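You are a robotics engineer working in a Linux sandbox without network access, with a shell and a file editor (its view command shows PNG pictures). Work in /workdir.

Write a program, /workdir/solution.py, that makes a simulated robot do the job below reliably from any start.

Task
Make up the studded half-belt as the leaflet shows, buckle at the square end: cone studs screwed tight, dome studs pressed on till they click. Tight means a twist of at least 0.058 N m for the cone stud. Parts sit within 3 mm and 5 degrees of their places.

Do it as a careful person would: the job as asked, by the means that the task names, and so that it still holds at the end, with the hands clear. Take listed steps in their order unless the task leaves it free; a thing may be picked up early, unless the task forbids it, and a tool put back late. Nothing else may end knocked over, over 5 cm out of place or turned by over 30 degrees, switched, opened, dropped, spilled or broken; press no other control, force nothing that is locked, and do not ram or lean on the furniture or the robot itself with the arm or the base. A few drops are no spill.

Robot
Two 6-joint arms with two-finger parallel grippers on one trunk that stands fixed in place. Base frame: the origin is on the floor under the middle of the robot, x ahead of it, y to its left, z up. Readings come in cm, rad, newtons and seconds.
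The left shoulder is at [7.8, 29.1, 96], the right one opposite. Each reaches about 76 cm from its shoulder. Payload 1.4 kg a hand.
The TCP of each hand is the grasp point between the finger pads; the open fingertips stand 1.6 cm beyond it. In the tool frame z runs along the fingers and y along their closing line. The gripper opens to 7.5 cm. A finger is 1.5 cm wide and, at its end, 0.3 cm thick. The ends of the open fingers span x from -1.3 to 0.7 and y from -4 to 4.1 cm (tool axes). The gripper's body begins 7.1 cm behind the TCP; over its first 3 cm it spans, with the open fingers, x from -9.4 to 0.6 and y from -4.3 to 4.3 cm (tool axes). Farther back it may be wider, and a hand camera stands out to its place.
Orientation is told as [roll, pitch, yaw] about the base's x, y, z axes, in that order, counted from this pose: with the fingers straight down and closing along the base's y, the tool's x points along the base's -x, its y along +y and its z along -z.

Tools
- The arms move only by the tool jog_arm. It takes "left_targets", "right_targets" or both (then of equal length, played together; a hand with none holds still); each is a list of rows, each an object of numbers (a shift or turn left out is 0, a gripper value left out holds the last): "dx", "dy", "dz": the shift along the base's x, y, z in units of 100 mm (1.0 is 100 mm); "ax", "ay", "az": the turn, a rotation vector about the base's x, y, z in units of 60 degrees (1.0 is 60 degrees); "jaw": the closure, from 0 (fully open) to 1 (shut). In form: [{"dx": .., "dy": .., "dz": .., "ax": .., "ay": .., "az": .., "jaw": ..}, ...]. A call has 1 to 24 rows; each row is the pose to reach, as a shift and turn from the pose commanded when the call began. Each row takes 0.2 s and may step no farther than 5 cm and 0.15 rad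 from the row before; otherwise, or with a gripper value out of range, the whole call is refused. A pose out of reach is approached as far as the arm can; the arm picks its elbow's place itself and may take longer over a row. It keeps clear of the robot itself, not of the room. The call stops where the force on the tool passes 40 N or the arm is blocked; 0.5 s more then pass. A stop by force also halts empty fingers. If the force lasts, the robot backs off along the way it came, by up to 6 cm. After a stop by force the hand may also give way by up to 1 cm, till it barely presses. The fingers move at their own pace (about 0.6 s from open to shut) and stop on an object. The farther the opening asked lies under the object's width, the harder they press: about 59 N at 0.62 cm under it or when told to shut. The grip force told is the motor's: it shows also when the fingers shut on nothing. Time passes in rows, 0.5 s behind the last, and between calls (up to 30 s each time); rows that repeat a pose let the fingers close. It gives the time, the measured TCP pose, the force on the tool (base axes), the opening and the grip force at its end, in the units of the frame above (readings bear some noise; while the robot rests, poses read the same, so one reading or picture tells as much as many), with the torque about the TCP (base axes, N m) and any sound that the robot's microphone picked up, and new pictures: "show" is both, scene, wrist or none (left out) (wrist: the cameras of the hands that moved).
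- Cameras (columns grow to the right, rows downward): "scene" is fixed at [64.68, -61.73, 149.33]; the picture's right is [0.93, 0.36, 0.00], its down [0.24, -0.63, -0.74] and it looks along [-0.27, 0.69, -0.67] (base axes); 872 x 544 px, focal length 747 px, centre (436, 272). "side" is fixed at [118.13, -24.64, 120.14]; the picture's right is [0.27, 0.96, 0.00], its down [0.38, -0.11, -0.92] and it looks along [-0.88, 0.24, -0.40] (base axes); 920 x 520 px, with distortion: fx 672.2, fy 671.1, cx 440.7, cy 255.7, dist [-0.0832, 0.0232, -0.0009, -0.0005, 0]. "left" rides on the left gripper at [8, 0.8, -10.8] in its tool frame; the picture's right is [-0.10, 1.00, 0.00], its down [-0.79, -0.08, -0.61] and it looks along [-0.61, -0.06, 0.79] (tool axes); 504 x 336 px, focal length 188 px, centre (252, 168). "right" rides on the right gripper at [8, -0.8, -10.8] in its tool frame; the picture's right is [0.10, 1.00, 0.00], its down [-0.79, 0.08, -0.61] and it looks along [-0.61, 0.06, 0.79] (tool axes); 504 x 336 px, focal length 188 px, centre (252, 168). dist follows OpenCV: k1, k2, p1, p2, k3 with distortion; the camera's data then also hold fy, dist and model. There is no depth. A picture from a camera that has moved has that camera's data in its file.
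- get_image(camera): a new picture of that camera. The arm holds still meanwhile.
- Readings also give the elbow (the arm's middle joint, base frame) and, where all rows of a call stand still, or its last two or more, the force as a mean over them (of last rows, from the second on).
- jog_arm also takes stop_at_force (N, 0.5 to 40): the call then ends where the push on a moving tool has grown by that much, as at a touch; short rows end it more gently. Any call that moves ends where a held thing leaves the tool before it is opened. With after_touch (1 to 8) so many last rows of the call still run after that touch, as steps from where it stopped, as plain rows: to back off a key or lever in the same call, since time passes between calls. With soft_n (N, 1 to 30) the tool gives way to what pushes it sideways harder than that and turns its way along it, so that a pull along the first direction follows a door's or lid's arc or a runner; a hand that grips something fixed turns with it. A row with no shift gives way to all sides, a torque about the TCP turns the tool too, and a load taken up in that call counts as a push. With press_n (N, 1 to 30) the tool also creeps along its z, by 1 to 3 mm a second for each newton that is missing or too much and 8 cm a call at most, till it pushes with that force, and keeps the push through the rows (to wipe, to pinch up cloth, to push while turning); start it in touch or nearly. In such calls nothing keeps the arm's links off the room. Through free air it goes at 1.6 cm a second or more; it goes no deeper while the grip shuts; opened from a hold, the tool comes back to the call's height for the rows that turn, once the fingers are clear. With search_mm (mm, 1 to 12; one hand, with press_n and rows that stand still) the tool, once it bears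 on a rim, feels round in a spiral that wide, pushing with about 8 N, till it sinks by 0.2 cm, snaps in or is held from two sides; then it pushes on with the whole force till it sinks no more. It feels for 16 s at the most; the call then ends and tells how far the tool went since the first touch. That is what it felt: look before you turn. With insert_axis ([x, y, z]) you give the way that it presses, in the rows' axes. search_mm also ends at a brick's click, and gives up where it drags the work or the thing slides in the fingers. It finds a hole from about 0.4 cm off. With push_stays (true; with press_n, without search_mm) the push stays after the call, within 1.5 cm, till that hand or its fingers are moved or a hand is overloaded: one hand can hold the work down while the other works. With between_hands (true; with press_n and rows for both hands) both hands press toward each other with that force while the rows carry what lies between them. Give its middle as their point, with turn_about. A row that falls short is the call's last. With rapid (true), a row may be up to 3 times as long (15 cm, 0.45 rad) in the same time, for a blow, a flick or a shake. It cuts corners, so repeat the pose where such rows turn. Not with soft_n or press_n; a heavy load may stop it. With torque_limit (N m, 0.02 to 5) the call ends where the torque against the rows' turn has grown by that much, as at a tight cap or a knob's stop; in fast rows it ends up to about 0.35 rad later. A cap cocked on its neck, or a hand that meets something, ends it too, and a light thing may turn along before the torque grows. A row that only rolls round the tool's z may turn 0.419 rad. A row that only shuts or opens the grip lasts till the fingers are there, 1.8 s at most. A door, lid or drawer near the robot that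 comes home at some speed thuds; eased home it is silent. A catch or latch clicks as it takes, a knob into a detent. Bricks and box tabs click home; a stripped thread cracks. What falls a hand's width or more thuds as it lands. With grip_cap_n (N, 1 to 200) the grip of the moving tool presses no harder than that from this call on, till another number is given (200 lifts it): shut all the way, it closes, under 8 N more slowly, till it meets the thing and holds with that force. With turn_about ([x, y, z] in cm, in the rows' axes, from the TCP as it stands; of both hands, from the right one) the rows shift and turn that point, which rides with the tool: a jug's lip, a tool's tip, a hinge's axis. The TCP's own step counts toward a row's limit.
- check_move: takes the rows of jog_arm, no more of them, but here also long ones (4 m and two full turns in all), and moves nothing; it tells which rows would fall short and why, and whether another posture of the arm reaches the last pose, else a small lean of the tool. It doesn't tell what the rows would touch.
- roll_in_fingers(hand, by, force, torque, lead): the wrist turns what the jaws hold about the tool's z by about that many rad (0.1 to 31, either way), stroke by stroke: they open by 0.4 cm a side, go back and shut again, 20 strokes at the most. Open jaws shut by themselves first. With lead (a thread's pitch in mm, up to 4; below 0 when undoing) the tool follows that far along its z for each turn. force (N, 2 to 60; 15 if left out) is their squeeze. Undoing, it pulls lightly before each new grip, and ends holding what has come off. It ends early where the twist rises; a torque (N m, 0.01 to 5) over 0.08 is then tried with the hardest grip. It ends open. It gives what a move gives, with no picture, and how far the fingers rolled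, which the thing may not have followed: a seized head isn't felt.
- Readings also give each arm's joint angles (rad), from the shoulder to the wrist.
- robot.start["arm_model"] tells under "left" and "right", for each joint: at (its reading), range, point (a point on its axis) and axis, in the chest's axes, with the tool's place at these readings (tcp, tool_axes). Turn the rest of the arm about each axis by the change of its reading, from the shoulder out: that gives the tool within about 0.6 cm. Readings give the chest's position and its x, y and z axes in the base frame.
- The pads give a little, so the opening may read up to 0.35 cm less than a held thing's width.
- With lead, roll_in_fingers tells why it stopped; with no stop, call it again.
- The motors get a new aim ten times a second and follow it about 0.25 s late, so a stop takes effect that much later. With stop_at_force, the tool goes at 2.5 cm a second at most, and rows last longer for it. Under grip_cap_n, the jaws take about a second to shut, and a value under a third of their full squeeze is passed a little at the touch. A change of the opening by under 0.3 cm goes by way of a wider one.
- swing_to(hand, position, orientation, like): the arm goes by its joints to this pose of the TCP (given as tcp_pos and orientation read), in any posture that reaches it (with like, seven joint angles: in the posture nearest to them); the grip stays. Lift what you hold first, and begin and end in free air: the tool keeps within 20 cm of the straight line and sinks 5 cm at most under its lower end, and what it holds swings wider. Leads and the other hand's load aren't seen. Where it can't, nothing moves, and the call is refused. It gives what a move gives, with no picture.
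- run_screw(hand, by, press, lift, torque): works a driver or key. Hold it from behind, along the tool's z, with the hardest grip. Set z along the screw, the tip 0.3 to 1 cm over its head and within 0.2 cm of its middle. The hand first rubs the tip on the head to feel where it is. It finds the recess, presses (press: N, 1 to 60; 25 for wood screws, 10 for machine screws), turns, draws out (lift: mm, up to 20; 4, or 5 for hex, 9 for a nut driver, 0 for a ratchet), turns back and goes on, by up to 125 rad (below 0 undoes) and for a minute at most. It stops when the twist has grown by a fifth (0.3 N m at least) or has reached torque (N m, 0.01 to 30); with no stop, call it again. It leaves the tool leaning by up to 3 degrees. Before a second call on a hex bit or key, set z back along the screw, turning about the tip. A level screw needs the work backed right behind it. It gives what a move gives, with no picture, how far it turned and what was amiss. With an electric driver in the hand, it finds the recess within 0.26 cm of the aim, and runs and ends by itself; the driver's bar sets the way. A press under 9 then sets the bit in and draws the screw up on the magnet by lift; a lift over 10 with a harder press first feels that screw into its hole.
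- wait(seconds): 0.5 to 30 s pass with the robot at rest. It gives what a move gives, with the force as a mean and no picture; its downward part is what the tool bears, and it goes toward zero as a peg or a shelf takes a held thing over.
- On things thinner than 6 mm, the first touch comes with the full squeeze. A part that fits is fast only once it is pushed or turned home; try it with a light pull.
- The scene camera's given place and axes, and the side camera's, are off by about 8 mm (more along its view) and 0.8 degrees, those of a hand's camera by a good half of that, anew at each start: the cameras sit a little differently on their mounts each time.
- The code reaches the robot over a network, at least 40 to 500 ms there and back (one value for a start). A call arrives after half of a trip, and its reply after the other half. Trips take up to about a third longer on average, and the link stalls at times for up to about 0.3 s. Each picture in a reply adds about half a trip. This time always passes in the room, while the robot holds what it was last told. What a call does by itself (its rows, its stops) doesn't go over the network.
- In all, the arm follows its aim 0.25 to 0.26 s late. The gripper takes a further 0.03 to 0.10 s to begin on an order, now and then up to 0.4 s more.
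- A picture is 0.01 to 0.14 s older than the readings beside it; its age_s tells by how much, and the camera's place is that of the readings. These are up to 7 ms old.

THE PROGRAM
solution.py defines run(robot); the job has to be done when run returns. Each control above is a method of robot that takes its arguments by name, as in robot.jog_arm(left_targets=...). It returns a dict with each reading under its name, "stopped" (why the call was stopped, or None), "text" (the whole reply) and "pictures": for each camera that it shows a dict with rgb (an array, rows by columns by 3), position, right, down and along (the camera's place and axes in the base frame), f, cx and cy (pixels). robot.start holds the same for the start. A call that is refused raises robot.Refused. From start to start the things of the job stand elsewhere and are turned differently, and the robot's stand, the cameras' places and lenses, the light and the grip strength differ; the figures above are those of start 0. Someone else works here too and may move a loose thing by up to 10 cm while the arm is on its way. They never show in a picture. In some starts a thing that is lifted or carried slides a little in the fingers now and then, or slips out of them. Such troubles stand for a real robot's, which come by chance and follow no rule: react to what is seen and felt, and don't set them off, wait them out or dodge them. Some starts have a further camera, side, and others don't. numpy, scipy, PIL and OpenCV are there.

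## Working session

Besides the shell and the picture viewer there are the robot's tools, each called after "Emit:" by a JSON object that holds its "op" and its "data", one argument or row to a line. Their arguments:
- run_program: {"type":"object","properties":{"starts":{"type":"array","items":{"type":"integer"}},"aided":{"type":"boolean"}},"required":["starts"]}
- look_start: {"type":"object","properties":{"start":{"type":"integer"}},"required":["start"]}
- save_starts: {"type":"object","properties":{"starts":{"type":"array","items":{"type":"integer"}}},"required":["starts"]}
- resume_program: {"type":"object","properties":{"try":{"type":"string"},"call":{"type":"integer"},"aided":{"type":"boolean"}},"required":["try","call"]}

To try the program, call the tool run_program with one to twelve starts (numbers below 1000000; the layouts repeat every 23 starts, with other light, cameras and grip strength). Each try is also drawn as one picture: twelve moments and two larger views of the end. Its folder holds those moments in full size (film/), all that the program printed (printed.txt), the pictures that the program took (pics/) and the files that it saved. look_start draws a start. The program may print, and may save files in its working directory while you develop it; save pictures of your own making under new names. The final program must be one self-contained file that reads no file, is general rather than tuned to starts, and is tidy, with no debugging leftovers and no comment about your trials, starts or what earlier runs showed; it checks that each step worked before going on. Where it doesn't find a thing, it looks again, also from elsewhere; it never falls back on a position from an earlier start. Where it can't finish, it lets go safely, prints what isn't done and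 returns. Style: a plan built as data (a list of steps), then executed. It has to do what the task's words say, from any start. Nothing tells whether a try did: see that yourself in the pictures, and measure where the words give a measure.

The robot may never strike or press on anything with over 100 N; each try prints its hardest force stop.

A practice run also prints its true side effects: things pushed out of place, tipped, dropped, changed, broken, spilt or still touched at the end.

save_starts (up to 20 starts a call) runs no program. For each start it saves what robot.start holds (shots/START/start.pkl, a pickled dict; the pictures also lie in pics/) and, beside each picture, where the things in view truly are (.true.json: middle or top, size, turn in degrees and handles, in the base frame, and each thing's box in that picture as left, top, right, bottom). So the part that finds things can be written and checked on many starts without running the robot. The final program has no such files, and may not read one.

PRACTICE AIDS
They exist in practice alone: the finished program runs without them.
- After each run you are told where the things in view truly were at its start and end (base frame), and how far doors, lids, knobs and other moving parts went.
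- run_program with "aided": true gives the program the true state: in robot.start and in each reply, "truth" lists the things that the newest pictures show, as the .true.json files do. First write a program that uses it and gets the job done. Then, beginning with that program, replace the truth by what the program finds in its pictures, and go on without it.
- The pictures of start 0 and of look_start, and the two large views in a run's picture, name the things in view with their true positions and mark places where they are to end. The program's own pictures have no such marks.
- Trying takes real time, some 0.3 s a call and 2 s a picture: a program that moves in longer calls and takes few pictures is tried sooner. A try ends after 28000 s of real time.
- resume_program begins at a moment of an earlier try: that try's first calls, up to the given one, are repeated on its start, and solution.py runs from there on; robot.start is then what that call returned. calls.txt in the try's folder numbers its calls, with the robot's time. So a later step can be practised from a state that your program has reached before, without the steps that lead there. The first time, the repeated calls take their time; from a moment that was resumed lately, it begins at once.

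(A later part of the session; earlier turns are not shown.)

```bash
cd /workdir; cat src/arm.py src/cell.py
```

```text
from survey import *

# ---------------------------------------------------------------- an arm

FULL_OPENING, FINGERTIP = 7.5, 1.65
LINK_MASSES = np.array([1.5, 1.0, 0.47, 0.4, 0.6])
JOINT_STRIDES = np.array([0.14, 0.07, 0.11, 0.12, 0.25, 0.3])  # rad per row; in faster rows the tool dips
JOINT_STIFFNESS = np.repeat([40000.0, 5000.0], 3)  # N cm / rad
# Spreads of what is learned about an arm: joint offsets, sag per N m, the root's pose and a local remainder
ERROR_SPREADS = np.repeat([0.04, 0.04, 0.003, 0.02, 2.5, 0.03, 0.12, 0.005], 3)


class Trouble(Exception):
    """A step did not work, and maybe track of a thing was lost."""

    def __init__(self, what, lost=None):
        super().__init__(what)
        self.lost = lost


def hand_things(pose, opening, mount):
    fingers = [Thing(kind, pose @ Pose([0, side * opening / 2, 0])) for kind, side in (("first finger", -1), ("second finger", 1))]
    return [Thing("hand", pose), Thing("camera", pose @ mount)] + fingers


class Arm:
    """One arm. Its poses are true poses in the work frame; its readings' errors are learned from pictures."""

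    def __init__(self, robot, name):
        self.robot, self.name, self.side = robot, name, 1 if name == "left" else -1
        self.base, self.held, self.lead, self.last_seen = Pose(), None, np.zeros(6), np.zeros(6)
        self.errors, self.errors_cov, self.clicked = np.zeros(24), np.diag(ERROR_SPREADS ** 2), False
        self.mount = self.read_pose(robot.start).inverse() @ camera_pose(robot.start["pictures"][name])
        self.tool, self.camera, *self.fingers = hand_things(Pose(), FULL_OPENING, self.mount)
        self.tool.riders = [self.camera] + self.fingers
        self.take(robot.start)
        self.command = self.joints
        for swing in (0.45, 1.0, 1.55):
            self.home = np.array([-swing, 0, 1.8, 1.35, np.pi / 2, 0])
            seen = camera_pose(robot.start["pictures"]["scene"]).local(forward_kinematics(self.side, self.home)[1][2:])
            if seen[:, 2].min() > 75 or (norm(seen[:, :2]) > 0.3 * seen[:, 2] + 10).all():
                break

    def read_pose(self, reply):
        return Pose(reply[self.name + "_tcp_pos"], Rotation.from_euler("xyz", reply[self.name + "_orientation"]).as_matrix() @ DOWN)

    def take(self, reply):
        self.reply, self.opening = reply, reply[self.name + "_grip_width"]
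        self.push, self.twist = reply[self.name + "_wrist_force"][2], reply[self.name + "_torque"][2]
        self.joints = inverse_kinematics(self.side, self.read_pose(reply))[0]
        self.tool.move_to(self.model(self.joints)[0])
        for finger, side in zip(self.fingers, (-1, 1)):
            finger.move_to(self.tool @ Pose([0, side * self.opening / 2, 0]))

    def error_terms(self, q):
        """How each joint's error depends on the learned values, the true base, and the local remainder's weight."""
        pose, points, axes = forward_kinematics(self.side, q)
        centres = np.vstack([(points[1:4] + points[2:5]) / 2, points[5] + np.outer([3.5, 8.0], pose.R[:, 2])])
        moments = np.cross(centres - points[:, None], -0.0981 * UP) * LINK_MASSES[:, None]
        load = np.triu(np.einsum("jlk,jk->jl", moments, axes), -1).sum(1)
        base = self.base.turned(self.errors[15:18], self.base.at(arm_root(self.side))).shifted(self.errors[12:15])
        return np.hstack([np.eye(6), np.diag(load)]), base, np.exp(-norm(q - self.last_seen))

    def model(self, q):
        """The true tool pose at some joint readings, and its derivative by the learned values."""
        terms, base, nearness = self.error_terms(q)
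        pose, points, axes = forward_kinematics(self.side, q + terms @ self.errors[:12])
        pose, points, axes = base @ pose, base.at(points), axes @ base.R.T
        by_joints = np.hstack([np.cross(axes, pose.p - points), axes]).T
        by_base = np.eye(6)
        by_base[:3, 3:] = np.cross(np.eye(3), pose.p - points[0]).T
        pose = pose.turned(nearness * self.errors[21:], pose.p).shifted(nearness * self.errors[18:21])
        return pose, np.hstack([by_joints @ terms, by_base, nearness * np.eye(6)])

    def solve(self, pose):
        """The joint readings that bring the tool to a true pose, and how many cm inside its reach that is."""
        q = inverse_kinematics(self.side, self.base.inverse() @ pose)[0]
        for _ in range(2):
            terms, base, nearness = self.error_terms(q)
            aim = pose.turned(-nearness * self.errors[21:], pose.p).shifted(-nearness * self.errors[18:21])
            q, slack = inverse_kinematics(self.side, base.inverse() @ aim, 0.36)
            q = q - terms @ self.errors[:12]
        room = np.minimum(q - JOINT_RANGE[:, 0], JOINT_RANGE[:, 1] - q).min()
        return q, min(slack, 6.4 * max(q[2] - FOREARM_BEND, 0) ** 2, 10 * room)

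    def doubt(self):
        """Moves the local remainder to the present posture; gives the covariance of the tool's pose there."""
        fade = np.r_[np.ones(18), np.full(6, self.error_terms(self.joints)[2])]
        self.errors, self.last_seen = self.errors * fade, self.joints
        fade[18:] *= 0.9
        self.errors_cov = self.errors_cov * np.outer(fade, fade) + np.diag((1 - fade ** 2) * ERROR_SPREADS ** 2)
        J = self.model(self.joints)[1]
        return J @ self.errors_cov @ J.T + spread(0.12, 0.4)

    def learn(self, cov):
        """Takes in that the tool has been seen at its present pose, with this covariance."""
        before = self.errors
        for _ in range(3):
            pose, J = self.model(self.joints)
            gain = self.errors_cov @ J.T @ np.linalg.inv(J @ self.errors_cov @ J.T + 3 * cov + spread(0.02, 0.08))
            self.errors = before + gain @ (self.tool - pose + J @ (self.errors - before))
        self.errors_cov = self.errors_cov - gain @ J @ self.errors_cov
        self.errors[18:] += self.tool - self.model(self.joints)[0]

    def jog(self, path, opening=None, **options):
        """Commands the joints along a path; tells whether a torque limit stopped it."""
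        steps, pace = [self.command], 2.3 if options.get("rapid") else 1
        for q in np.clip(path, *JOINT_RANGE.T):
            marks = [forward_kinematics(self.side, mark)[0] for mark in np.linspace(steps[-1], q, 5)]
            strides = norm(np.reshape([b - a for a, b in zip(marks, marks[1:])], (4, 2, 3)))
            rows = max((4 * strides / [3.8, 0.125]).max() / pace, (np.abs(q - steps[-1]) / JOINT_STRIDES).max())
            steps += list(np.linspace(steps[-1], q, int(rows) + 2)[1:])
        show = options.pop("show", "none")
        for first in range(0, len(steps) - 1, 24):
            part = np.array(steps[first:first + 25])
            start, *poses = (forward_kinematics(self.side, q)[0] for q in part)
            rows = [dict(zip(("dx", "dy", "dz", "ax", "ay", "az"),
                             np.r_[(pose.p - start.p) / 10, rotvec(pose.R @ start.R.T) / (60 * DEG)].tolist())) for pose in poses]
            if opening is not None:
                rows[0]["jaw"] = float(np.clip(1 - opening / FULL_OPENING, 0, 1))
            reply = self.robot.jog_arm(**{self.name + "_targets": rows}, **options,
                                       show=show if first + 25 >= len(steps) else "none")
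            self.take(reply)
            self.command = self.joints if reply["stopped"] else part[-1]
            self.clicked |= bool(re.search("heard:.*(snap|click)", reply["text"]))
            if self.held and (self.opening < 0.15 or "left the tool" in reply["text"]):
                raise Trouble(f"the {self.held.kind} slipped out of the fingers", self.release())
            if reply["stopped"] and "torque" not in reply["stopped"]:
                raise Trouble(reply["stopped"])
            if reply["stopped"]:
                return True
        return False

    def hold(self, thing, carry):
        self.held, self.carry = thing, carry
        self.tool.riders.append(thing)

    def release(self):
        thing, self.held = self.held, None
        self.tool.riders.remove(thing)
        return thing

    def placing(self, pose):
        """The tool pose that gives the held part a pose."""
        return pose @ self.held.inverse() @ self.tool

    def lowest(self, pose, parts=()):
        """How high the lowest point of some parts, or of the whole hand and its load, would be at a tool pose."""
        return min((pose @ self.tool.inverse()).at(thing.corners)[:, 2].min() for thing in parts or self.tool.family())

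    def along(self, poses, opening=None, **options):
        """Moves through poses that are meant relative to where the tool now is."""
        lag = self.command - self.solve(self.tool)[0]
        return self.jog([self.solve(pose)[0] + lag for pose in poses], opening, **options)

    def slide(self, shift, step=1.0, opening=None, **options):
        count = int(norm(shift) / step) + 1
        return self.along([self.tool.shifted(shift * (i + 1) / count) for i in range(count)], opening, **options)

    def set_jaws(self, opening, force=200, **options):
        return self.jog([self.command], opening, grip_cap_n=force, **options)

    def pressing(self, poses, force, **options):
        """Moves through poses while the fingertips press straight down with about a force, which they must already do."""
        path = [self.solve(pose)[0] for pose in [self.tool] + poses]
        path = [q + force * self.give(q) for q in path]
        return self.jog(path[1:] + (self.command - path[0]), **options)

    def give(self, q):
        """How far the command must lead each joint for the fingertips to press straight down with 1 N."""
        pose, points, axes = forward_kinematics(self.side, q)
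        return np.cross(pose.at(FINGERTIP * UP) - points, axes)[:, 2] / JOINT_STIFFNESS

    def press(self, force):
        """Changes the downward push by about so many newtons."""
        self.jog([self.command + share * force * self.give(self.joints) for share in (0.5, 1)])

    def sweep(self, poses, lag, opening, force=0.0, **options):
        """Sets the jaws and moves through poses, pressing down with a force. lag keeps the command's lead for the next such move."""
        now = self.command - self.solve(self.tool)[0]
        shares = np.sqrt(np.linspace(0, 1, len(poses) + 1)[1:])
        path = [self.solve(pose)[0] + now + share * (lag - now) for pose, share in zip(poses, shares)]
        self.jog([self.command] + [q + force * self.give(q) for q in path], opening, **options)
        if norm(self.tool.p - poses[-1].p) > 1.2:
            raise Trouble("something holds the hand off its way")
        miss = self.solve(poses[-1])[0] - self.joints
        lag += 0.6 * miss

    def approach(self, goal, before=(), opening=None, **options):
        """Comes down to a pose slowly and always in the same way, so that friction and backlash repeat themselves."""
        path = [self.solve(goal.shifted(height * UP))[0] + self.lead - [aside, 0, 0, 0, 0, 0]
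                for height, aside in zip(np.linspace(1, 0, 6), (0.009, 0.005, 0.002, 0, 0, 0))]
        self.jog([*before, *path], opening, **options)
        change = self.command - self.joints - self.lead
        self.lead = self.lead + change * (0.6 if norm(self.tool.p - goal.p) < 0.15 else 1)

    def settle(self, goal, within):
        """Repeats the approach till the readings have the fingertips at a pose."""
        for attempt in range(4):
            self.approach(goal)
            if norm((goal.at(FINGERTIP * UP) - self.tool.at(FINGERTIP * UP)) / within) < 1 + 0.2 * attempt:
                break

    def lower(self, goal, step=0.3, press=0.55):
        """Goes on down to a pose in short steps; gives up where the command is press cm ahead of the tool."""
        aim = height = self.tool.p[2] - goal.p[2]
        while height > 0.08 and height - aim < press:
            aims = aim - np.clip(height, 0.15, step) * np.array([0.5, 1])
            self.jog([self.solve(goal.shifted(a * UP))[0] + self.lead for a in aims])
            aim, height = aims[-1], self.tool.p[2] - goal.p[2]
        return height - aim

    def ease_off(self):
        """Rises till the hand hardly presses any more."""
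        for _ in range(4):
            if self.push > 2.5:
                self.slide(self.push / 20 * UP)

    def travel(self, goal, opening=None, clear=4.8, **options):
        """Goes to a pose, keeping the hand and its load so high above the bench on the way."""
        ends = [self.solve(pose)[0] for pose in (self.tool, goal)]
        poses = [self.model(q)[0] for q in np.linspace(*ends, int(np.abs(ends[1] - ends[0]).max() / 0.12) + 2)]
        lifts = [max(0, clear - self.lowest(pose)) for pose in poses]
        lifts[-1] = max(lifts[-1], 1.5)
        path = [self.solve(pose.shifted(lift * UP))[0] for pose, lift in zip(poses, lifts)]
        self.command, self.lead = self.command - self.lead, np.zeros(6)
        self.approach(goal, path[:1] + path, opening, **options)

    def park(self):
        """Draws the arm back to its own side, out of the other's way and the scene camera's."""
        start, home = (forward_kinematics(self.side, q)[0] for q in (self.command, self.home))
        if norm(start.p - home.p) > 3:
            lifted = start.shifted(np.clip(home.p[2] - 12 - start.p[2], 0, 6) * UP)
            self.jog([inverse_kinematics(self.side, lifted)[0], self.home])

    @property
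    def root(self):
        return self.base.at(arm_root(self.side))

    def heading(self, point):
        return bearing(point - self.root)
from arm import *

# ---------------------------------------------------------------- the bench and what is on it


class Bench:
    """Keeps track of the arms and of all things by the cameras."""

    def __init__(self, robot):
        self.robot, self.arms = robot, [Arm(robot, "left"), Arm(robot, "right")]
        self.mat, self.strap = Thing("mat"), Thing("backing strap")
        self.things, self.scene = [self.mat, self.strap], None
        self.strap.cov = flat(0.3, 1, self.strap)

    def in_sight(self):
        return self.things + [thing for arm in self.arms for thing in [arm.tool] + arm.fingers]

    def standing(self):
        return [thing for thing in self.things if all(thing is not arm.held for arm in self.arms)]

    def picture(self, camera):
        return self.robot.get_image(camera=camera)["pictures"][camera]

    def bare(self, points):
        """Whether the scene camera shows nothing but the bench's top at some points."""
        seen = sample(self.scene.colour, self.scene.project(points))[:, :2] - USUAL_GREY[:2]
        return np.mean(norm(seen - BENCH[:2]) < 0.25) > 0.9 and (np.clip(points, *WORK_AREA) == points).all()

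    def loose(self, kind):
        return [thing for thing in self.things if thing.kind == kind and thing not in self.strap.riders]

    def make_way(self, working=None):
        for arm in self.arms:
            if arm is not working:
                arm.park()

    def survey(self, astray=()):
        """Looks over the bench with the scene camera; forgets what is no longer where it was and finds what is missing."""
        self.make_way()
        picture = self.picture("scene")
        pose = self.scene or find_mat(picture)
        if pose is None:
            raise Trouble("the mat is not to be seen")
        if self.scene is None:
            base = pose @ camera_pose(picture).inverse()
            for arm in self.arms:
                arm.base = Pose(base.inverse().p, rot(-base.yaw * UP)).inverse()
                arm.take(arm.reply)
        self.scene = view = View(picture, pose, self.things)
        for thing in [self.strap] + [thing for thing in self.things[2:] if thing not in self.strap.riders]:
            if not any(track(view, thing, flat(*reach, thing)) for reach in ((0.05, 0.3), (0.7, 4), (2.5, 12))):
                self.forget(thing)
        find_kit(view, astray)
        self.things = view.things

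    def forget(self, thing):
        if thing in self.things[2:]:
            self.things.remove(thing)
            self.strap.riders = [rider for rider in self.strap.riders if rider is not thing]

    def calibrate(self, arm):
        """Learns where the arm's camera sits and how far off its readings are, from a few looks at the mat."""
        shots, heading, distance = [], arm.heading(self.mat.p), norm(arm.root[:2])
        short = max(10, distance - 39)
        for height, swing, pitch, roll, opening in ((19, 0, -5, 0, 7.5), (15, 35, -12, 10, 4.5), (15, -35, 0, -10, 2.5)):
            axes = tool_axes(heading + swing * DEG, (pitch + 1.2 * short) * DEG, roll * DEG)
            arm.travel(Pose(rot(heading * UP) @ [-short, 0, height], axes), opening, 13, show="wrist")
            shots.append(arm.reply)
        hands = [hand_things(Pose(), reply[arm.name + "_grip_width"], arm.mount) for reply in shots]
        views = [View(reply["pictures"][arm.name], arm.mount, hand[2:]) for reply, hand in zip(shots, hands)]
        fingers, arm.mount.riders = [finger for view in views for finger in view.things], views
        mount = Unknown(arm.mount, spread((0.3, 0.3, 0.5), 0.45, arm.mount.R))
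        align(views, fingers, mount)
        refine(views, fingers, [mount])
        arm.mount.riders = []
        arm.camera.move_to(arm.tool @ arm.mount)
        for reply in shots:
            arm.take(reply)
            self.look(arm)

    def measure_load(self, arm, view):
        """Measures how the held part sits. It has slid in the fingers only if that fits the picture clearly better."""
        thing, small = arm.held, arm.held.kind in ROUND
        slid = spread((0.2, 0.04, 0.2), (1.5, 2, 1.5), arm.tool.R)
        refine([view], [thing], [Unknown(thing, spread(0.015, 0.3) if small else slid / 2)], FINE_STAGES[2 * small:])
        for wide in (1, 16):
            if (least := max(0.55, thing.match + (0.15 if small else 0.05))) < (0.95 if wide == 1 else 0.78):
                track(view, thing, wide * slid, least)

    def look(self, arm):
        """Measures the hand, its load and the things around in a picture of the hand's camera."""
        picture = arm.reply.get("pictures", {}).get(arm.name) or self.picture(arm.name)
        view, standing = View(picture, arm.camera, self.in_sight()), self.standing()
        view.hidden[int(view.centre[1] + 0.27 * view.f):] = 1
        arm.camera.riders = [view]
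        hand = Unknown(arm.tool, 2 * arm.doubt())
        loose = [Unknown(thing, thing.cov) for thing in standing if thing.cov.any()]
        unsure = [u for u in loose if np.trace(u.cov[:3, :3]) > 0.25 ** 2]
        sure = [thing for thing in standing if all(thing not in u.pose.family() for u in unsure)]
        if arm.held:
            self.measure_load(arm, view)
        locate(view, sure, hand, 10 if np.trace(hand.cov) > 1 else 3)
        for unknown in unsure:
            align([view], unknown.pose.family(), unknown)
        refine([view], standing, [hand] + loose)
        arm.camera.riders = []
        located = matching(standing) > 0.45
        for unknown in loose:
            if located and matching(unknown.pose.family()) > 0.4 and unknown.pose not in self.strap.riders:
                unknown.pose.cov = unknown.cov + flat(0.02, 0.1, unknown.pose)
            else:
                unknown.step(-unknown.x)
        if not located:
            arm.take(arm.reply)
            raise Trouble("the hand's camera does not show what it should")
        arm.learn(hand.cov)
        return view

    def expect(self, arm, thing, shift=0.0, turn=0.0):
        """Looks for a thing that may have slid by about so many cm and turned by so many degrees."""
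        thing = self.strap if thing in self.strap.riders else thing
        thing.cov = thing.cov + flat(shift, turn, thing)
        view = self.look(arm)
        if matching(thing.family()) < 0.42 and sum(member.shown for member in thing.family()) > 8 * len(thing.family()):
            raise Trouble(f"the {thing.kind} is not where it should be", thing)
        return view

    def hooked(self, arm, seat):
        """Whether the backing strap has come up with the held part."""
        lying, cov = self.strap.shifted(), self.strap.cov
        self.strap.cov = spread((0.2, 0.2, 0.3), (3, 2, 1))
        try:
            self.look(arm)
            return self.strap.at(seat.p)[2] > seat.p[2] + 0.2
        finally:
            self.strap.move_to(lying)
            self.strap.cov = cov

    def choose(self, kind, near):
        """The nearest loose part of a kind. If none is known, the hands' cameras search the bench."""
        for arm, x, y in itertools.product(self.arms, (-16, 16), (-12, 10)):
            spot = Pose([x, y, 16], tool_axes(arm.heading([x, y, 0]), 10 * DEG))
            spot = spot.shifted(spot.R[:, 0] * [1, 1, 0] * max(4, norm((spot.p - arm.root)[:2]) - 48))
            if not self.loose(kind) and arm.solve(spot)[1] > 1:
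                self.make_way(arm)
                arm.travel(spot, FULL_OPENING, show="wrist")
                view = self.look(arm)
                known = len(view.things)
                find_kit(view, [kind])
                self.things += view.things[known:]
        if not self.loose(kind):
            raise Trouble(f"no {kind} is to be found")
        return min(self.loose(kind), key=lambda thing: norm(thing.p - near))

    def fix(self, thing, seat):
        """Notes that a part now rides on the backing strap."""
        thing.move_to(self.strap @ seat)
        thing.cov = flat(0.03, 0.3, thing)
        for rider in self.strap.riders:
            rider.covered |= thing.kind == "face strap"
        self.strap.riders.append(thing)

    def seated(self, kind, seat):
        """The part that is on a seat's post already, if any. A stud that is seen standing there can only be on it."""
        for thing in self.things:
            off = self.strap.local(thing.p) - seat.p
            if thing.kind == kind and norm(off) < 1 and thing.tilt < 20 * DEG:
                if "stud" in kind and thing not in self.strap.riders:
                    self.fix(thing, seat.shifted(max(off[2] - 0.15, 0) * UP))
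                if thing in self.strap.riders:
                    return thing
        return None

    def check_seat(self, arm, thing, seat, within=0.28):
        """Makes sure that a part lies where it belongs on the backing strap."""
        thing.move_to(self.strap @ seat)
        view = self.expect(arm, self.strap, 0.2, 1)
        found = track(view, thing, spread((0.04, 0.04, 0.25), 0 if thing.kind in ROUND else (2, 2, 0.5)))
        say('    seat', thing.kind, thing.match, thing.p - self.strap.at(seat.p), thing.tilt / DEG, 'strap', self.strap.p, self.strap.yaw / DEG, truth(self, thing))
        if not found or norm(thing.p - self.strap.at(seat.p)) > within or thing.tilt > 4 * DEG:
            raise Trouble(f"the {thing.kind} does not sit in its place", thing)
        thing.move_to(self.strap @ seat)
```

```bash
cd /workdir; cat src/grasp.py src/skills.py src/job.py
```

```text
from cell import *

# ---------------------------------------------------------------- choosing a hand and a grip

# Of each part: its width, the height of its sides, how far down them the fingertips may reach, and where along it
PINCH = {"buckle tab": (3.62, 0.6, (0.8, 0.53), (-1.2,)), "ring tab": (3.62, 0.6, (0.8, 0.53), (-0.7,)),
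         "filler strip": (3.68, 0.6, (0.8, 0.53), (0.0, -0.8, -4.1)), "face strap": (4.0, 0.35, (0.65, 0.3), (0.0, -1.5)),
         "rosette washer": (2.55, 0.29, (0.55, 0.25), (0.0,)), "cone stud": (1.37, 0.75, (0.6,), (0.0,)),
         "dome stud": (1.53, 0.63, (0.48,), (0.0,))}
PAD_OUTLINE = trace([(0.7, 0, -1.3), (0.66, 0, FINGERTIP), (-0.49, 0, FINGERTIP), (-2.8, 0, -1.3)], 0.02)[0]
Carry = namedtuple("Carry", "cost arm grip start end")


class Grip(Pose):
    """The tool's pose in the frame of a part that lies between its fingertips, depth cm from their leading corner."""

    def __init__(self, point, width, depth, pitch, roll=0, yaw=0, cost=0.0):
        pad = PAD_OUTLINE @ tool_axes(0, pitch * DEG).T
        tip = pad[pad[:, 2] < pad[:, 2].min() + depth]
        pinch = np.array([(tip[:, 0].min() + tip[:, 0].max()) / 2, 0, tip[:, 2].max()]) @ tool_axes(0, pitch * DEG)
        axes = tool_axes(yaw * DEG, pitch * DEG, roll * DEG)
        super().__init__(point - axes @ pinch, axes)
        self.point, self.width, self.opening = np.array(point, float), width, width + 1.2
        self.cost = cost + ((pitch - 10) / 25) ** 2 + max(0, pitch - 46) / 2


class Scoop(Grip):
    """The farthest reaching way to take the filler: the hand lies on its side, one finger under the part's edge."""

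    def __init__(self, pitch, roll, yaw, along):
        self.inward = rot(yaw * DEG * UP)[:, 1] * np.sign(roll)
        self.span, self.slope = np.ptp(SHAPES["filler strip"].solids[0].corners @ self.inward), (90 - abs(roll)) * DEG
        middle = 1.1 * (np.sin(self.slope) * self.inward + np.cos(self.slope) * UP)
        point = middle - self.span / 2 * self.inward + along * np.cross(UP, self.inward)
        super().__init__(point, 0.6, 1.2, pitch, roll, yaw, 20 * self.slope ** 2 + 0.2 * self.span)
        self.opening = 2.2

    def raised(self, angle):
        """The part's pose when its near edge is raised by an angle."""
        return Pose().turned(angle * np.cross(UP, self.inward), self.span / 2 * self.inward)


@functools.cache
def grips(kind, scoops=False):
    """The ways to hold a part, the best first."""
    width, height, depths, places = PINCH[kind]
    slants = [(0, depth, 8 * (depths[0] - depth)) for depth in depths]
    if kind not in ROUND:
        slants += [(roll, max(depths[0], 0.33 + width / 2 * abs(roll) * DEG), 1 + (roll / 8) ** 2)
                   for roll in (-18, -14, -11, -6, 6, 11, 14, 18)]
    ways = itertools.product(slants, range(-30, 51, 4), (0, 180) if kind in WIRES else (0,), places)
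    found = [Grip([along, 0, height], width, depth, pitch, roll, yaw, cost + abs(along - places[0]))
             for (roll, depth, cost), pitch, yaw, along in ways]
    if scoops and kind == "filler strip":
        found += [Scoop(*way) for way in itertools.product(range(-20, 41, 10), (-60, -54, 54, 60), (0, 90), (-0.4, 0, 0.4))]
    return sorted(found, key=lambda grip: grip.cost)


def strain(arm, pose):
    """What it costs an arm to work at a pose; endless where it cannot."""
    q, spare = arm.solve(pose)
    return np.inf if spare < 0.4 else 2 * max(0, 2.5 - spare) ** 2 + 0.2 * q[5] ** 2 + 0.2 * (q[4] - np.pi / 2) ** 2


class Site:
    """A place where a part is taken or left."""

    def __init__(self, bench, thing, pose):
        count = 24 if thing.kind in ROUND else 1 if thing.kind in WIRES else 2
        self.poses = [pose @ Pose(R=rot(2 * np.pi * i / count * UP)) for i in range(count)]
        self.near = [other for other in bench.things if other is not thing and other.distance(pose.p) < 20]
        self.skin, self.known = np.vstack([other.at(other.shape.skin()) for other in self.near + [bench.mat]]), {}

    def gap(self, parts):
        corners = np.vstack([part.corners for part in parts])
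        skin = self.skin[((self.skin > corners.min(0) - 1.2) & (self.skin < corners.max(0) + 1.2)).all(1)]
        return min([part.distance(skin).min() for part in parts if len(skin)] + [corners[:, 2].min()]
                   + [thing.distance(corners).min() for thing in self.near])

    def crowding(self, arm, pose, grip):
        """What it costs that the hand comes close to the bench or to things."""
        hand, camera, *fingers = hand_things(pose, grip.width, arm.mount) + hand_things(pose, grip.opening, arm.mount)[2:]
        if (body := self.gap([hand, camera])) < 0.3 or self.gap(fingers) < 0.01:
            return np.inf
        beside = self.gap([Thing(finger.kind, finger.shifted(0.4 * UP)) for finger in fingers])
        return 8 * max(0, 1 - body / 1.2) ** 2 + 8 * max(0, 1 - beside / 0.45) ** 2

    def stance(self, arm, grip):
        """The cost and the one among the part's alike poses at which an arm best holds it here with a grip."""
        if (arm, grip) not in self.known:
            lift = (REST_TOP - self.poses[0].p[2]) * UP * isinstance(grip, Scoop)
            tools, best = [pose.shifted(lift) @ grip for pose in self.poses], (np.inf, None)
            for cost, i in sorted((strain(arm, tool), i) for i, tool in enumerate(tools)):
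                if cost < best[0] and (cost := cost + self.crowding(arm, tools[i], grip)) < best[0]:
                    best = (cost, self.poses[i])
            self.known[arm, grip] = best
        return self.known[arm, grip]


def plan_carry(bench, source, target, ways, limit=np.inf):
    """The easiest way to take a part from one site to another, if there is one that costs under a limit."""
    best = None
    for grip, arm in itertools.product(ways, bench.arms):
        if grip.cost < limit and (cost := grip.cost + source.stance(arm, grip)[0]) < limit:
            if (cost := cost + target.stance(arm, grip)[0]) < limit:
                limit, best = cost, Carry(cost, arm, grip, source.stance(arm, grip)[1], target.stance(arm, grip)[1])
    return best


def free_spots(bench, thing, near, yaws):
    """Poses at which a part would lie on the bare bench with room around it, the nearest to a point first."""
    low, high = (pick(thing.local(thing.corners), 0) for pick in (np.min, np.max))
    outline = np.stack(np.meshgrid(*(np.linspace(low[i] - 1.0, high[i] + 1.0, int(high[i] - low[i]) + 4) for i in (0, 1)), [0.2]), -1).reshape(-1, 3)
    grid = np.array(list(itertools.product(range(-30, 31, 2), range(-26, 21, 2), [0])))
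    grid = grid[bench.arms[0].base.local(grid)[:, 0] > 30]
    for point, yaw in itertools.product(grid[np.argsort(norm(grid - near))], yaws):
        spot = Pose(point, rot(yaw * UP))
        if bench.bare(spot.at(outline)) and all(other.distance(spot.at(outline)).min() > 0.2
                                                for other in bench.things if other is not thing):
            yield spot


def plan_relay(bench, thing, source, target, limit):
    """A way to take a part to a free spot from which it is easily taken on, if both cost under a limit."""
    best, between = None, np.mean([arm.root for arm in bench.arms], 0) * 0.2
    for spot in itertools.islice(free_spots(bench, thing, between, np.arange(8) * np.pi / 4), 0, 60, 3):
        site = Site(bench, thing, spot)
        first = plan_carry(bench, source, site, grips(thing.kind, True), limit)
        onward = first and plan_carry(bench, target, site, grips(thing.kind), limit - first.cost)
        if onward:
            limit, best = first.cost + onward.cost, first
    return best


def plan_strokes(bench, thing, centre):
    """The arm, the grip and the first and last bearing for the longest easy clockwise stroke about an upright stud."""
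    site, worth, best = Site(bench, thing, Pose(centre)), -np.inf, None
    for arm, pitch in itertools.product(bench.arms, range(14, 51, 4)):
        yaws = arm.heading(centre) + np.arange(80, -81, -5) * DEG
        grip = Grip([0, 0, 0.7], PINCH[thing.kind][0], 0.55, pitch)
        tools = [Pose(centre, rot(yaw * UP)) @ grip for yaw in yaws]
        easy = [strain(arm, tool) < 4 and site.crowding(arm, tool, grip) < 2 for tool in tools]
        for fine, run in itertools.groupby(zip(easy, yaws), lambda pair: pair[0]):
            run = [yaw for _, yaw in run]
            if fine and len(run) > 4 and len(run) - 2 * grip.cost > worth:
                worth, best = len(run) - 2 * grip.cost, (arm, grip, run[0], run[-1])
    return best
from grasp import *

# ---------------------------------------------------------------- handling the parts

OUTER_HOLES = {"buckle tab": 2.1, "ring tab": 2.1, "filler strip": 3.4, "face strap": 11.2}
LIGHT_GRIP, CARRY_GRIP, FULL_GRIP, HOLD_DOWN = 12, 25, 200, 8  # N
TIGHT_TWIST, PROOF_TWIST, WRIST_FRICTION = 0.11, 0.08, 0.1  # N m; the task asks for 0.058 at least
THREAD_PITCH, THREAD_TURNS = 0.08, 5.9


def holes(kind):
    return np.outer([-1, 1], [OUTER_HOLES.get(kind, 0), 0, 0])


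def misfit(thing, goal):
    """How far each outer hole of a part is from where a goal pose has it."""
    return thing.at(holes(thing.kind)) - goal.at(holes(thing.kind))


def close_in(bench, arm, thing, grip, shift=0.0):
    """Brings the open fingers to a grip on a thing, by sight."""
    bench.make_way(arm)
    arm.travel((thing @ grip).shifted(shift + 2.5 * UP), grip.opening, show="wrist")
    bench.expect(arm, thing, 0.3, 2)
    for attempt in range(3):
        arm.settle((thing @ grip).shifted(shift), (0.2, 0.2, 0.1))
        bench.expect(arm, thing, 0.1, 1)
        off = arm.tool.at(FINGERTIP * UP) - (thing @ grip).at(FINGERTIP * UP) - shift
        if norm(off / [0.25, 0.25, 0.13]) < 1 + 0.2 * attempt:
            return
    if norm(off) > 0.35:
        raise Trouble(f"the fingers did not get to the {thing.kind}")


def take_up(bench, thing, carry):
    arm, grip, scoop = carry.arm, carry.grip, isinstance(carry.grip, Scoop)
    thing.move_to(carry.start)
    close_in(bench, arm, thing, grip, -1.5 * thing.R @ grip.inward if scoop else 0.0)
    if scoop:
        arm.slide((thing @ grip).p - arm.tool.p, 0.4)
        arm.slide(0.7 * ((thing @ grip).p - arm.tool.p))
        arm.set_jaws(0, LIGHT_GRIP)
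        arm.along(edge_arc(arm, thing, grip, 0, grip.slope - 0.8 / grip.span))
        thing.move_to(thing @ grip.raised(grip.slope))
    arm.set_jaws(0, CARRY_GRIP)
    if abs(arm.opening - grip.width + 0.1) > 0.35:
        arm.set_jaws(grip.opening)
        raise Trouble(f"the fingers did not close on the {thing.kind}")
    middle = thing.at([grip.point[0], 0, PINCH[thing.kind][1] / 2])
    thing.move_to(thing.shifted(-arm.tool.local(middle)[1] * arm.tool.R[:, 1]))
    arm.hold(thing, carry)
    arm.slide(1.2 * UP, 0.5)


def edge_arc(arm, lying, scoop, first, last):
    """Tool poses that follow a part's near edge while it tilts about its far edge from one angle to another."""
    edge = [(lying @ scoop.raised(angle)).at(-scoop.span / 2 * scoop.inward) for angle in np.linspace(first, last, 7)]
    return [arm.tool.shifted(point - edge[0]) for point in edge[1:]]


def set_down(bench, carry):
    """Lays the held part on a free spot of the bench or on its rest."""
    arm, grip, scoop = carry.arm, carry.grip, isinstance(carry.grip, Scoop)
    landing = carry.end @ grip.raised(grip.slope) if scoop else carry.end
    arm.travel(arm.placing(landing).shifted(2.5 * UP), show="wrist")
    bench.look(arm)
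    goal = arm.placing(landing)
    height = min(arm.lowest(goal), arm.lowest(goal, [arm.held]) - carry.end.p[2])
    arm.approach(goal.shifted((0.7 - height) * UP))
    arm.lower(goal.shifted((0.03 - height) * UP))
    thing = arm.release()
    thing.move_to(carry.end)
    thing.cov = flat(1.0, 6, thing)
    arm.set_jaws(grip.opening)
    if scoop:
        arm.along(edge_arc(arm, thing, grip, grip.slope - 0.8 / grip.span, np.arcsin(REST_TOP / grip.span)))
        arm.slide(-2 * thing.R @ grip.inward, 0.4)
    arm.slide(3 * UP, show="wrist")
    bench.expect(arm, thing)


def line_up(bench, arm, place):
    """Steers the held part to a pose in the backing strap's frame."""
    thing = arm.held
    for attempt in range(10):
        arm.settle(arm.placing(bench.strap @ place), (0.08, 0.08, 0.3))
        bench.expect(arm, bench.strap)
        if norm(misfit(thing, bench.strap @ place) / [0.08, 0.08, 0.35]).max() < 1 + 0.15 * attempt:
            return
    raise Trouble(f"the {thing.kind} could not be lined up")


def thread_on(bench, arm, seat):
    """Lowers the held part over its posts as far as the fingers let it go."""
    thing = arm.held
    top = max(top for x, top in zip(POSTS, POST_TOPS) if abs(x - seat.p[0]) < OUTER_HOLES.get(thing.kind, 0) + 1)
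    above = seat.shifted((top + 0.35 - seat.p[2]) * UP)
    lookouts = [above.shifted([0, y, 0.8]) for y in ((5, 0) if thing.kind == "face strap" else (0,))]
    for offset in (0, 0, 0.12, -0.12, 0.25, -0.25):
        for lookout in lookouts:
            arm.travel(arm.placing(bench.strap @ lookout), clear=3.2 if thing.kind == "face strap" else 4.8, show="wrist")
            bench.expect(arm, bench.strap, 0.1, 0.5)
        aside = offset * rot(bearing(bench.strap.local(arm.camera.p) - seat.p) * UP)[:, 0]
        line_up(bench, arm, above.shifted(aside))
        goal = arm.placing(bench.strap @ seat.shifted(aside))
        arm.clicked = False
        ahead = arm.lower(goal.shifted(max(0, seat.p[2] + 0.1 - arm.lowest(goal, arm.fingers)) * UP))
        bench.expect(arm, bench.strap, 0.1, 0.5)
        sunk = top - thing.at(holes(thing.kind))[:, 2].max()
        say('    sunk', sunk, 'ahead', ahead, *misfit(thing, bench.strap @ seat), st(arm))
        if arm.clicked or sunk > (0.14 if "stud" in thing.kind else 0.22):
            return
        arm.slide((0.6 + ahead) * UP, 0.3)
        if thing.kind == "cone stud" and bench.hooked(arm, seat):
            return arm.lower(goal)
    raise Trouble(f"the {thing.kind} would not go over its posts")


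def press_home(arm):
    """Presses the held dome stud down till it clicks."""
    for _ in range(5):
        if arm.clicked:
            return
        arm.press(5)
    if not arm.clicked:
        arm.press(-25)
        arm.slide(2 * UP, 0.5)
        raise Trouble("the dome stud did not click")


def put_on(bench, kind, seat):
    """Fetches a part and puts it on its posts; gives the part."""
    thing = bench.choose(kind, bench.strap.at(seat.p))
    for _ in range(3):
        source, target = Site(bench, thing, thing), Site(bench, thing, (bench.strap @ seat).shifted(1.15 * UP))
        carry = plan_carry(bench, source, target, grips(kind))
        limit = carry.cost - 2 if carry else 40
        relay = limit > 4 and plan_relay(bench, thing, source, target, limit)
        if not relay:
            break
        take_up(bench, thing, relay)
        set_down(bench, relay)
    if relay or not carry:
        raise Trouble(f"no hand can take the {kind} to its place")
    arm, seat = carry.arm, bench.strap.inverse() @ carry.end.shifted(-1.15 * UP)
    take_up(bench, thing, carry)
    thread_on(bench, arm, seat)
    if kind == "dome stud":
        press_home(arm)
    if kind == "cone stud":
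        seat = seat.shifted(THREAD_TURNS * THREAD_PITCH * UP)
    arm.ease_off()
    bench.fix(arm.release(), seat)
    arm.set_jaws(carry.grip.opening)
    arm.slide(2.5 * UP, show="wrist")
    bench.check_seat(arm, thing, seat)
    return thing


class Strokes:
    """Turns a cone stud that stands on its post, stroke by stroke. The stud's height keeps count of the turns."""

    def __init__(self, bench, thing, seat):
        self.bench, self.thing, self.seat = bench, thing, seat
        plan = plan_strokes(bench, thing, bench.strap.at(seat.p) + 0.15 * UP)
        if not plan:
            raise Trouble("no hand can turn the cone stud")
        self.arm, self.grip, self.first, self.last = plan
        say('   strokes', self.arm.name, (self.first - self.last) / DEG, 'pitch', 180 - self.grip.tilt / DEG)
        thing.move_to(Pose(thing.p, rot((self.first + self.last) / 2 * UP)))
        close_in(bench, self.arm, thing, self.grip, (seat.p[2] + 0.3 - thing.p[2]) * UP)
        self.lags = np.tile(self.arm.command - self.arm.joints, (2, 1))

    @property
    def bearing(self):
        middle = (self.first + self.last) / 2
        return middle + (Pose(R=rot(-middle * UP)) @ self.arm.tool @ self.grip.inverse()).yaw

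    @property
    def turns_left(self):
        return (self.thing.p[2] - self.seat.p[2]) / THREAD_PITCH

    def arc(self, end, step=15 * DEG, lift=0.3):
        angles = np.linspace(self.bearing, end, int(abs(end - self.bearing) / step) + 2)[1:]
        return [Pose(self.bench.strap.at(self.seat.p) + lift * UP, rot(angle * UP)) @ self.grip for angle in angles]

    def swing_back(self, end, look):
        self.arm.sweep(self.arc(end), self.lags[0], self.grip.opening, rapid=True, grip_cap_n=FULL_GRIP,
                       show="wrist" if look else "none")
        if look:
            self.bench.expect(self.arm, self.thing, 0.3, 2)

    def count(self, angle):
        self.thing.move_to(self.thing.shifted(-min(angle / (2 * np.pi), self.turns_left) * THREAD_PITCH * UP))

    def run_down(self):
        """Spins the stud down with light, quick strokes, till it is about to seat."""
        for stroke in range(80):
            if self.turns_left < 0.4 + (self.first - self.last) / (2 * np.pi):
                return
            self.swing_back(self.first, look=stroke % 5 == 1)
            say('    back', self.arm.tool.p - self.arc(self.bearing)[0].p, end='')
            lift = (self.arm.tool @ self.grip.inverse()).p[2] - self.seat.p[2]
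            self.arm.sweep(self.arc(self.last, lift=lift), self.lags[1], self.grip.width - 0.35, HOLD_DOWN / 2, rapid=True)
            if abs(self.arm.opening - self.grip.width) < 0.25:
                self.count(self.first - self.bearing)
            say(' fwd', self.arm.tool.p - self.arc(self.bearing)[0].p, self.turns_left, self.arm.opening, self.arm.push, self.bench.strap.p[:2], self.bench.strap.yaw / DEG)
        raise Trouble("the fingers do not get hold of the cone stud")

    def twist(self, end, limit):
        """Turns while pressing down, so that the belt cannot turn along; tells whether the stud resists beyond a limit."""
        self.arm.press(HOLD_DOWN)
        stopped = self.arm.pressing(self.arc(end, 4 * DEG), HOLD_DOWN, torque_limit=limit)
        say('    twist', limit, stopped, (self.bearing - end) / DEG, self.arm.twist, st(self.arm))
        if stopped:
            return True
        twist = self.arm.twist
        self.arm.press(-HOLD_DOWN)
        return twist > limit + WRIST_FRICTION

    def tighten(self):
        """Turns on with the full grip till the stud resists, and makes sure that it resists a second time."""
        middle, half = (self.first + self.last) / 2, min((self.first - self.last) / 2, 45 * DEG)
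        for _ in range(int((self.turns_left + 2.5) * np.pi / half)):
            self.swing_back(middle + half, look=True)
            self.arm.settle(self.arc(middle + half, lift=0.15)[-1], (0.2, 0.2, 0.12))
            self.arm.set_jaws(0, FULL_GRIP)
            if abs(self.arm.opening - self.grip.width) > 0.3:
                continue
            if self.twist(middle - half, TIGHT_TWIST) and self.twist(self.bearing - 24 * DEG, PROOF_TWIST):
                return
            self.count(2 * half)
        raise Trouble("the cone stud does not get tight")


def screw_tight(bench, thing, seat):
    strokes = Strokes(bench, thing, seat)
    strokes.run_down()
    strokes.tighten()
    strokes.arm.set_jaws(strokes.grip.opening)
    strokes.arm.slide(3 * UP, show="wrist")
    bench.check_seat(strokes.arm, thing, seat, 0.2)
from skills import *

# ---------------------------------------------------------------- the job

Step = namedtuple("Step", "part x z yaw screwed", defaults=(0.0, False))
ATTEMPTS = 5


def leaflet():
    """The steps in their order. x runs along the backing strap from its square end to its round end."""
    return [Step("buckle tab", -9.1, BACKING_TOP),
            Step("filler strip", 0.0, BACKING_TOP),
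            Step("ring tab", 9.1, BACKING_TOP, np.pi),
            Step("face strap", 0.0, FILLER_TOP),
            *(Step("rosette washer", x, FACE_TOP) for x in (-11.2, 11.2)),
            *(Step("cone stud", x, WASHER_TOP if abs(x) > 10 else FACE_TOP, screwed=True) for x in (11.2, 7.0, -7.0, -11.2)),
            *(Step("dome stud", x, FACE_TOP) for x in (3.4, 0.0, -3.4))]


def carry_out(bench, step):
    seat = Pose([step.x, 0, step.z], rot(step.yaw * UP))
    thing = bench.seated(step.part, seat) or put_on(bench, step.part, seat)
    if step.screwed:
        screw_tight(bench, thing, seat)


def prepare(bench):
    bench.survey()
    for arm in bench.arms[::-1]:
        bench.make_way(arm)
        bench.calibrate(arm)


def empty_hands(bench):
    """Puts back whatever is still held, and lifts the open hands clear."""
    for arm in bench.arms:
        if arm.held:
            with contextlib.suppress(Trouble):
                set_down(bench, arm.carry if isinstance(arm.carry.grip, Scoop) else arm.carry._replace(end=arm.carry.start))
        if arm.held:
            arm.lower(arm.tool.shifted(-arm.lowest(arm.tool) * UP), 0.5)
            arm.release()
        if arm.lowest(arm.tool) < 4:
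            arm.set_jaws(min(arm.opening + 1.2, FULL_OPENING))
            arm.slide(4 * UP)


def persist(bench, action, kinds=()):
    """Tries an action till it works; in between, frees the hands and looks where everything is."""
    for attempt in range(ATTEMPTS):
        try:
            if attempt:
                empty_hands(bench)
                bench.survey(kinds)
            return action()
        except (Trouble, bench.robot.Refused) as trouble:
            print("Trouble:", trouble)
            bench.forget(getattr(trouble, "lost", None))
    raise Trouble("giving up")


def run(robot):
    bench, plan = Bench(robot), leaflet()
    try:
        persist(bench, lambda: prepare(bench))
        while plan:
            persist(bench, lambda: carry_out(bench, plan[0]), [plan[0].part])
            plan.pop(0)
    except Trouble:
        with contextlib.suppress(Trouble, robot.Refused):
            empty_hands(bench)
    with contextlib.suppress(Trouble, robot.Refused):
        bench.make_way()
    print("Not done: " + ", ".join(step.part for step in plan) if plan else "The half-belt is made up.")
```

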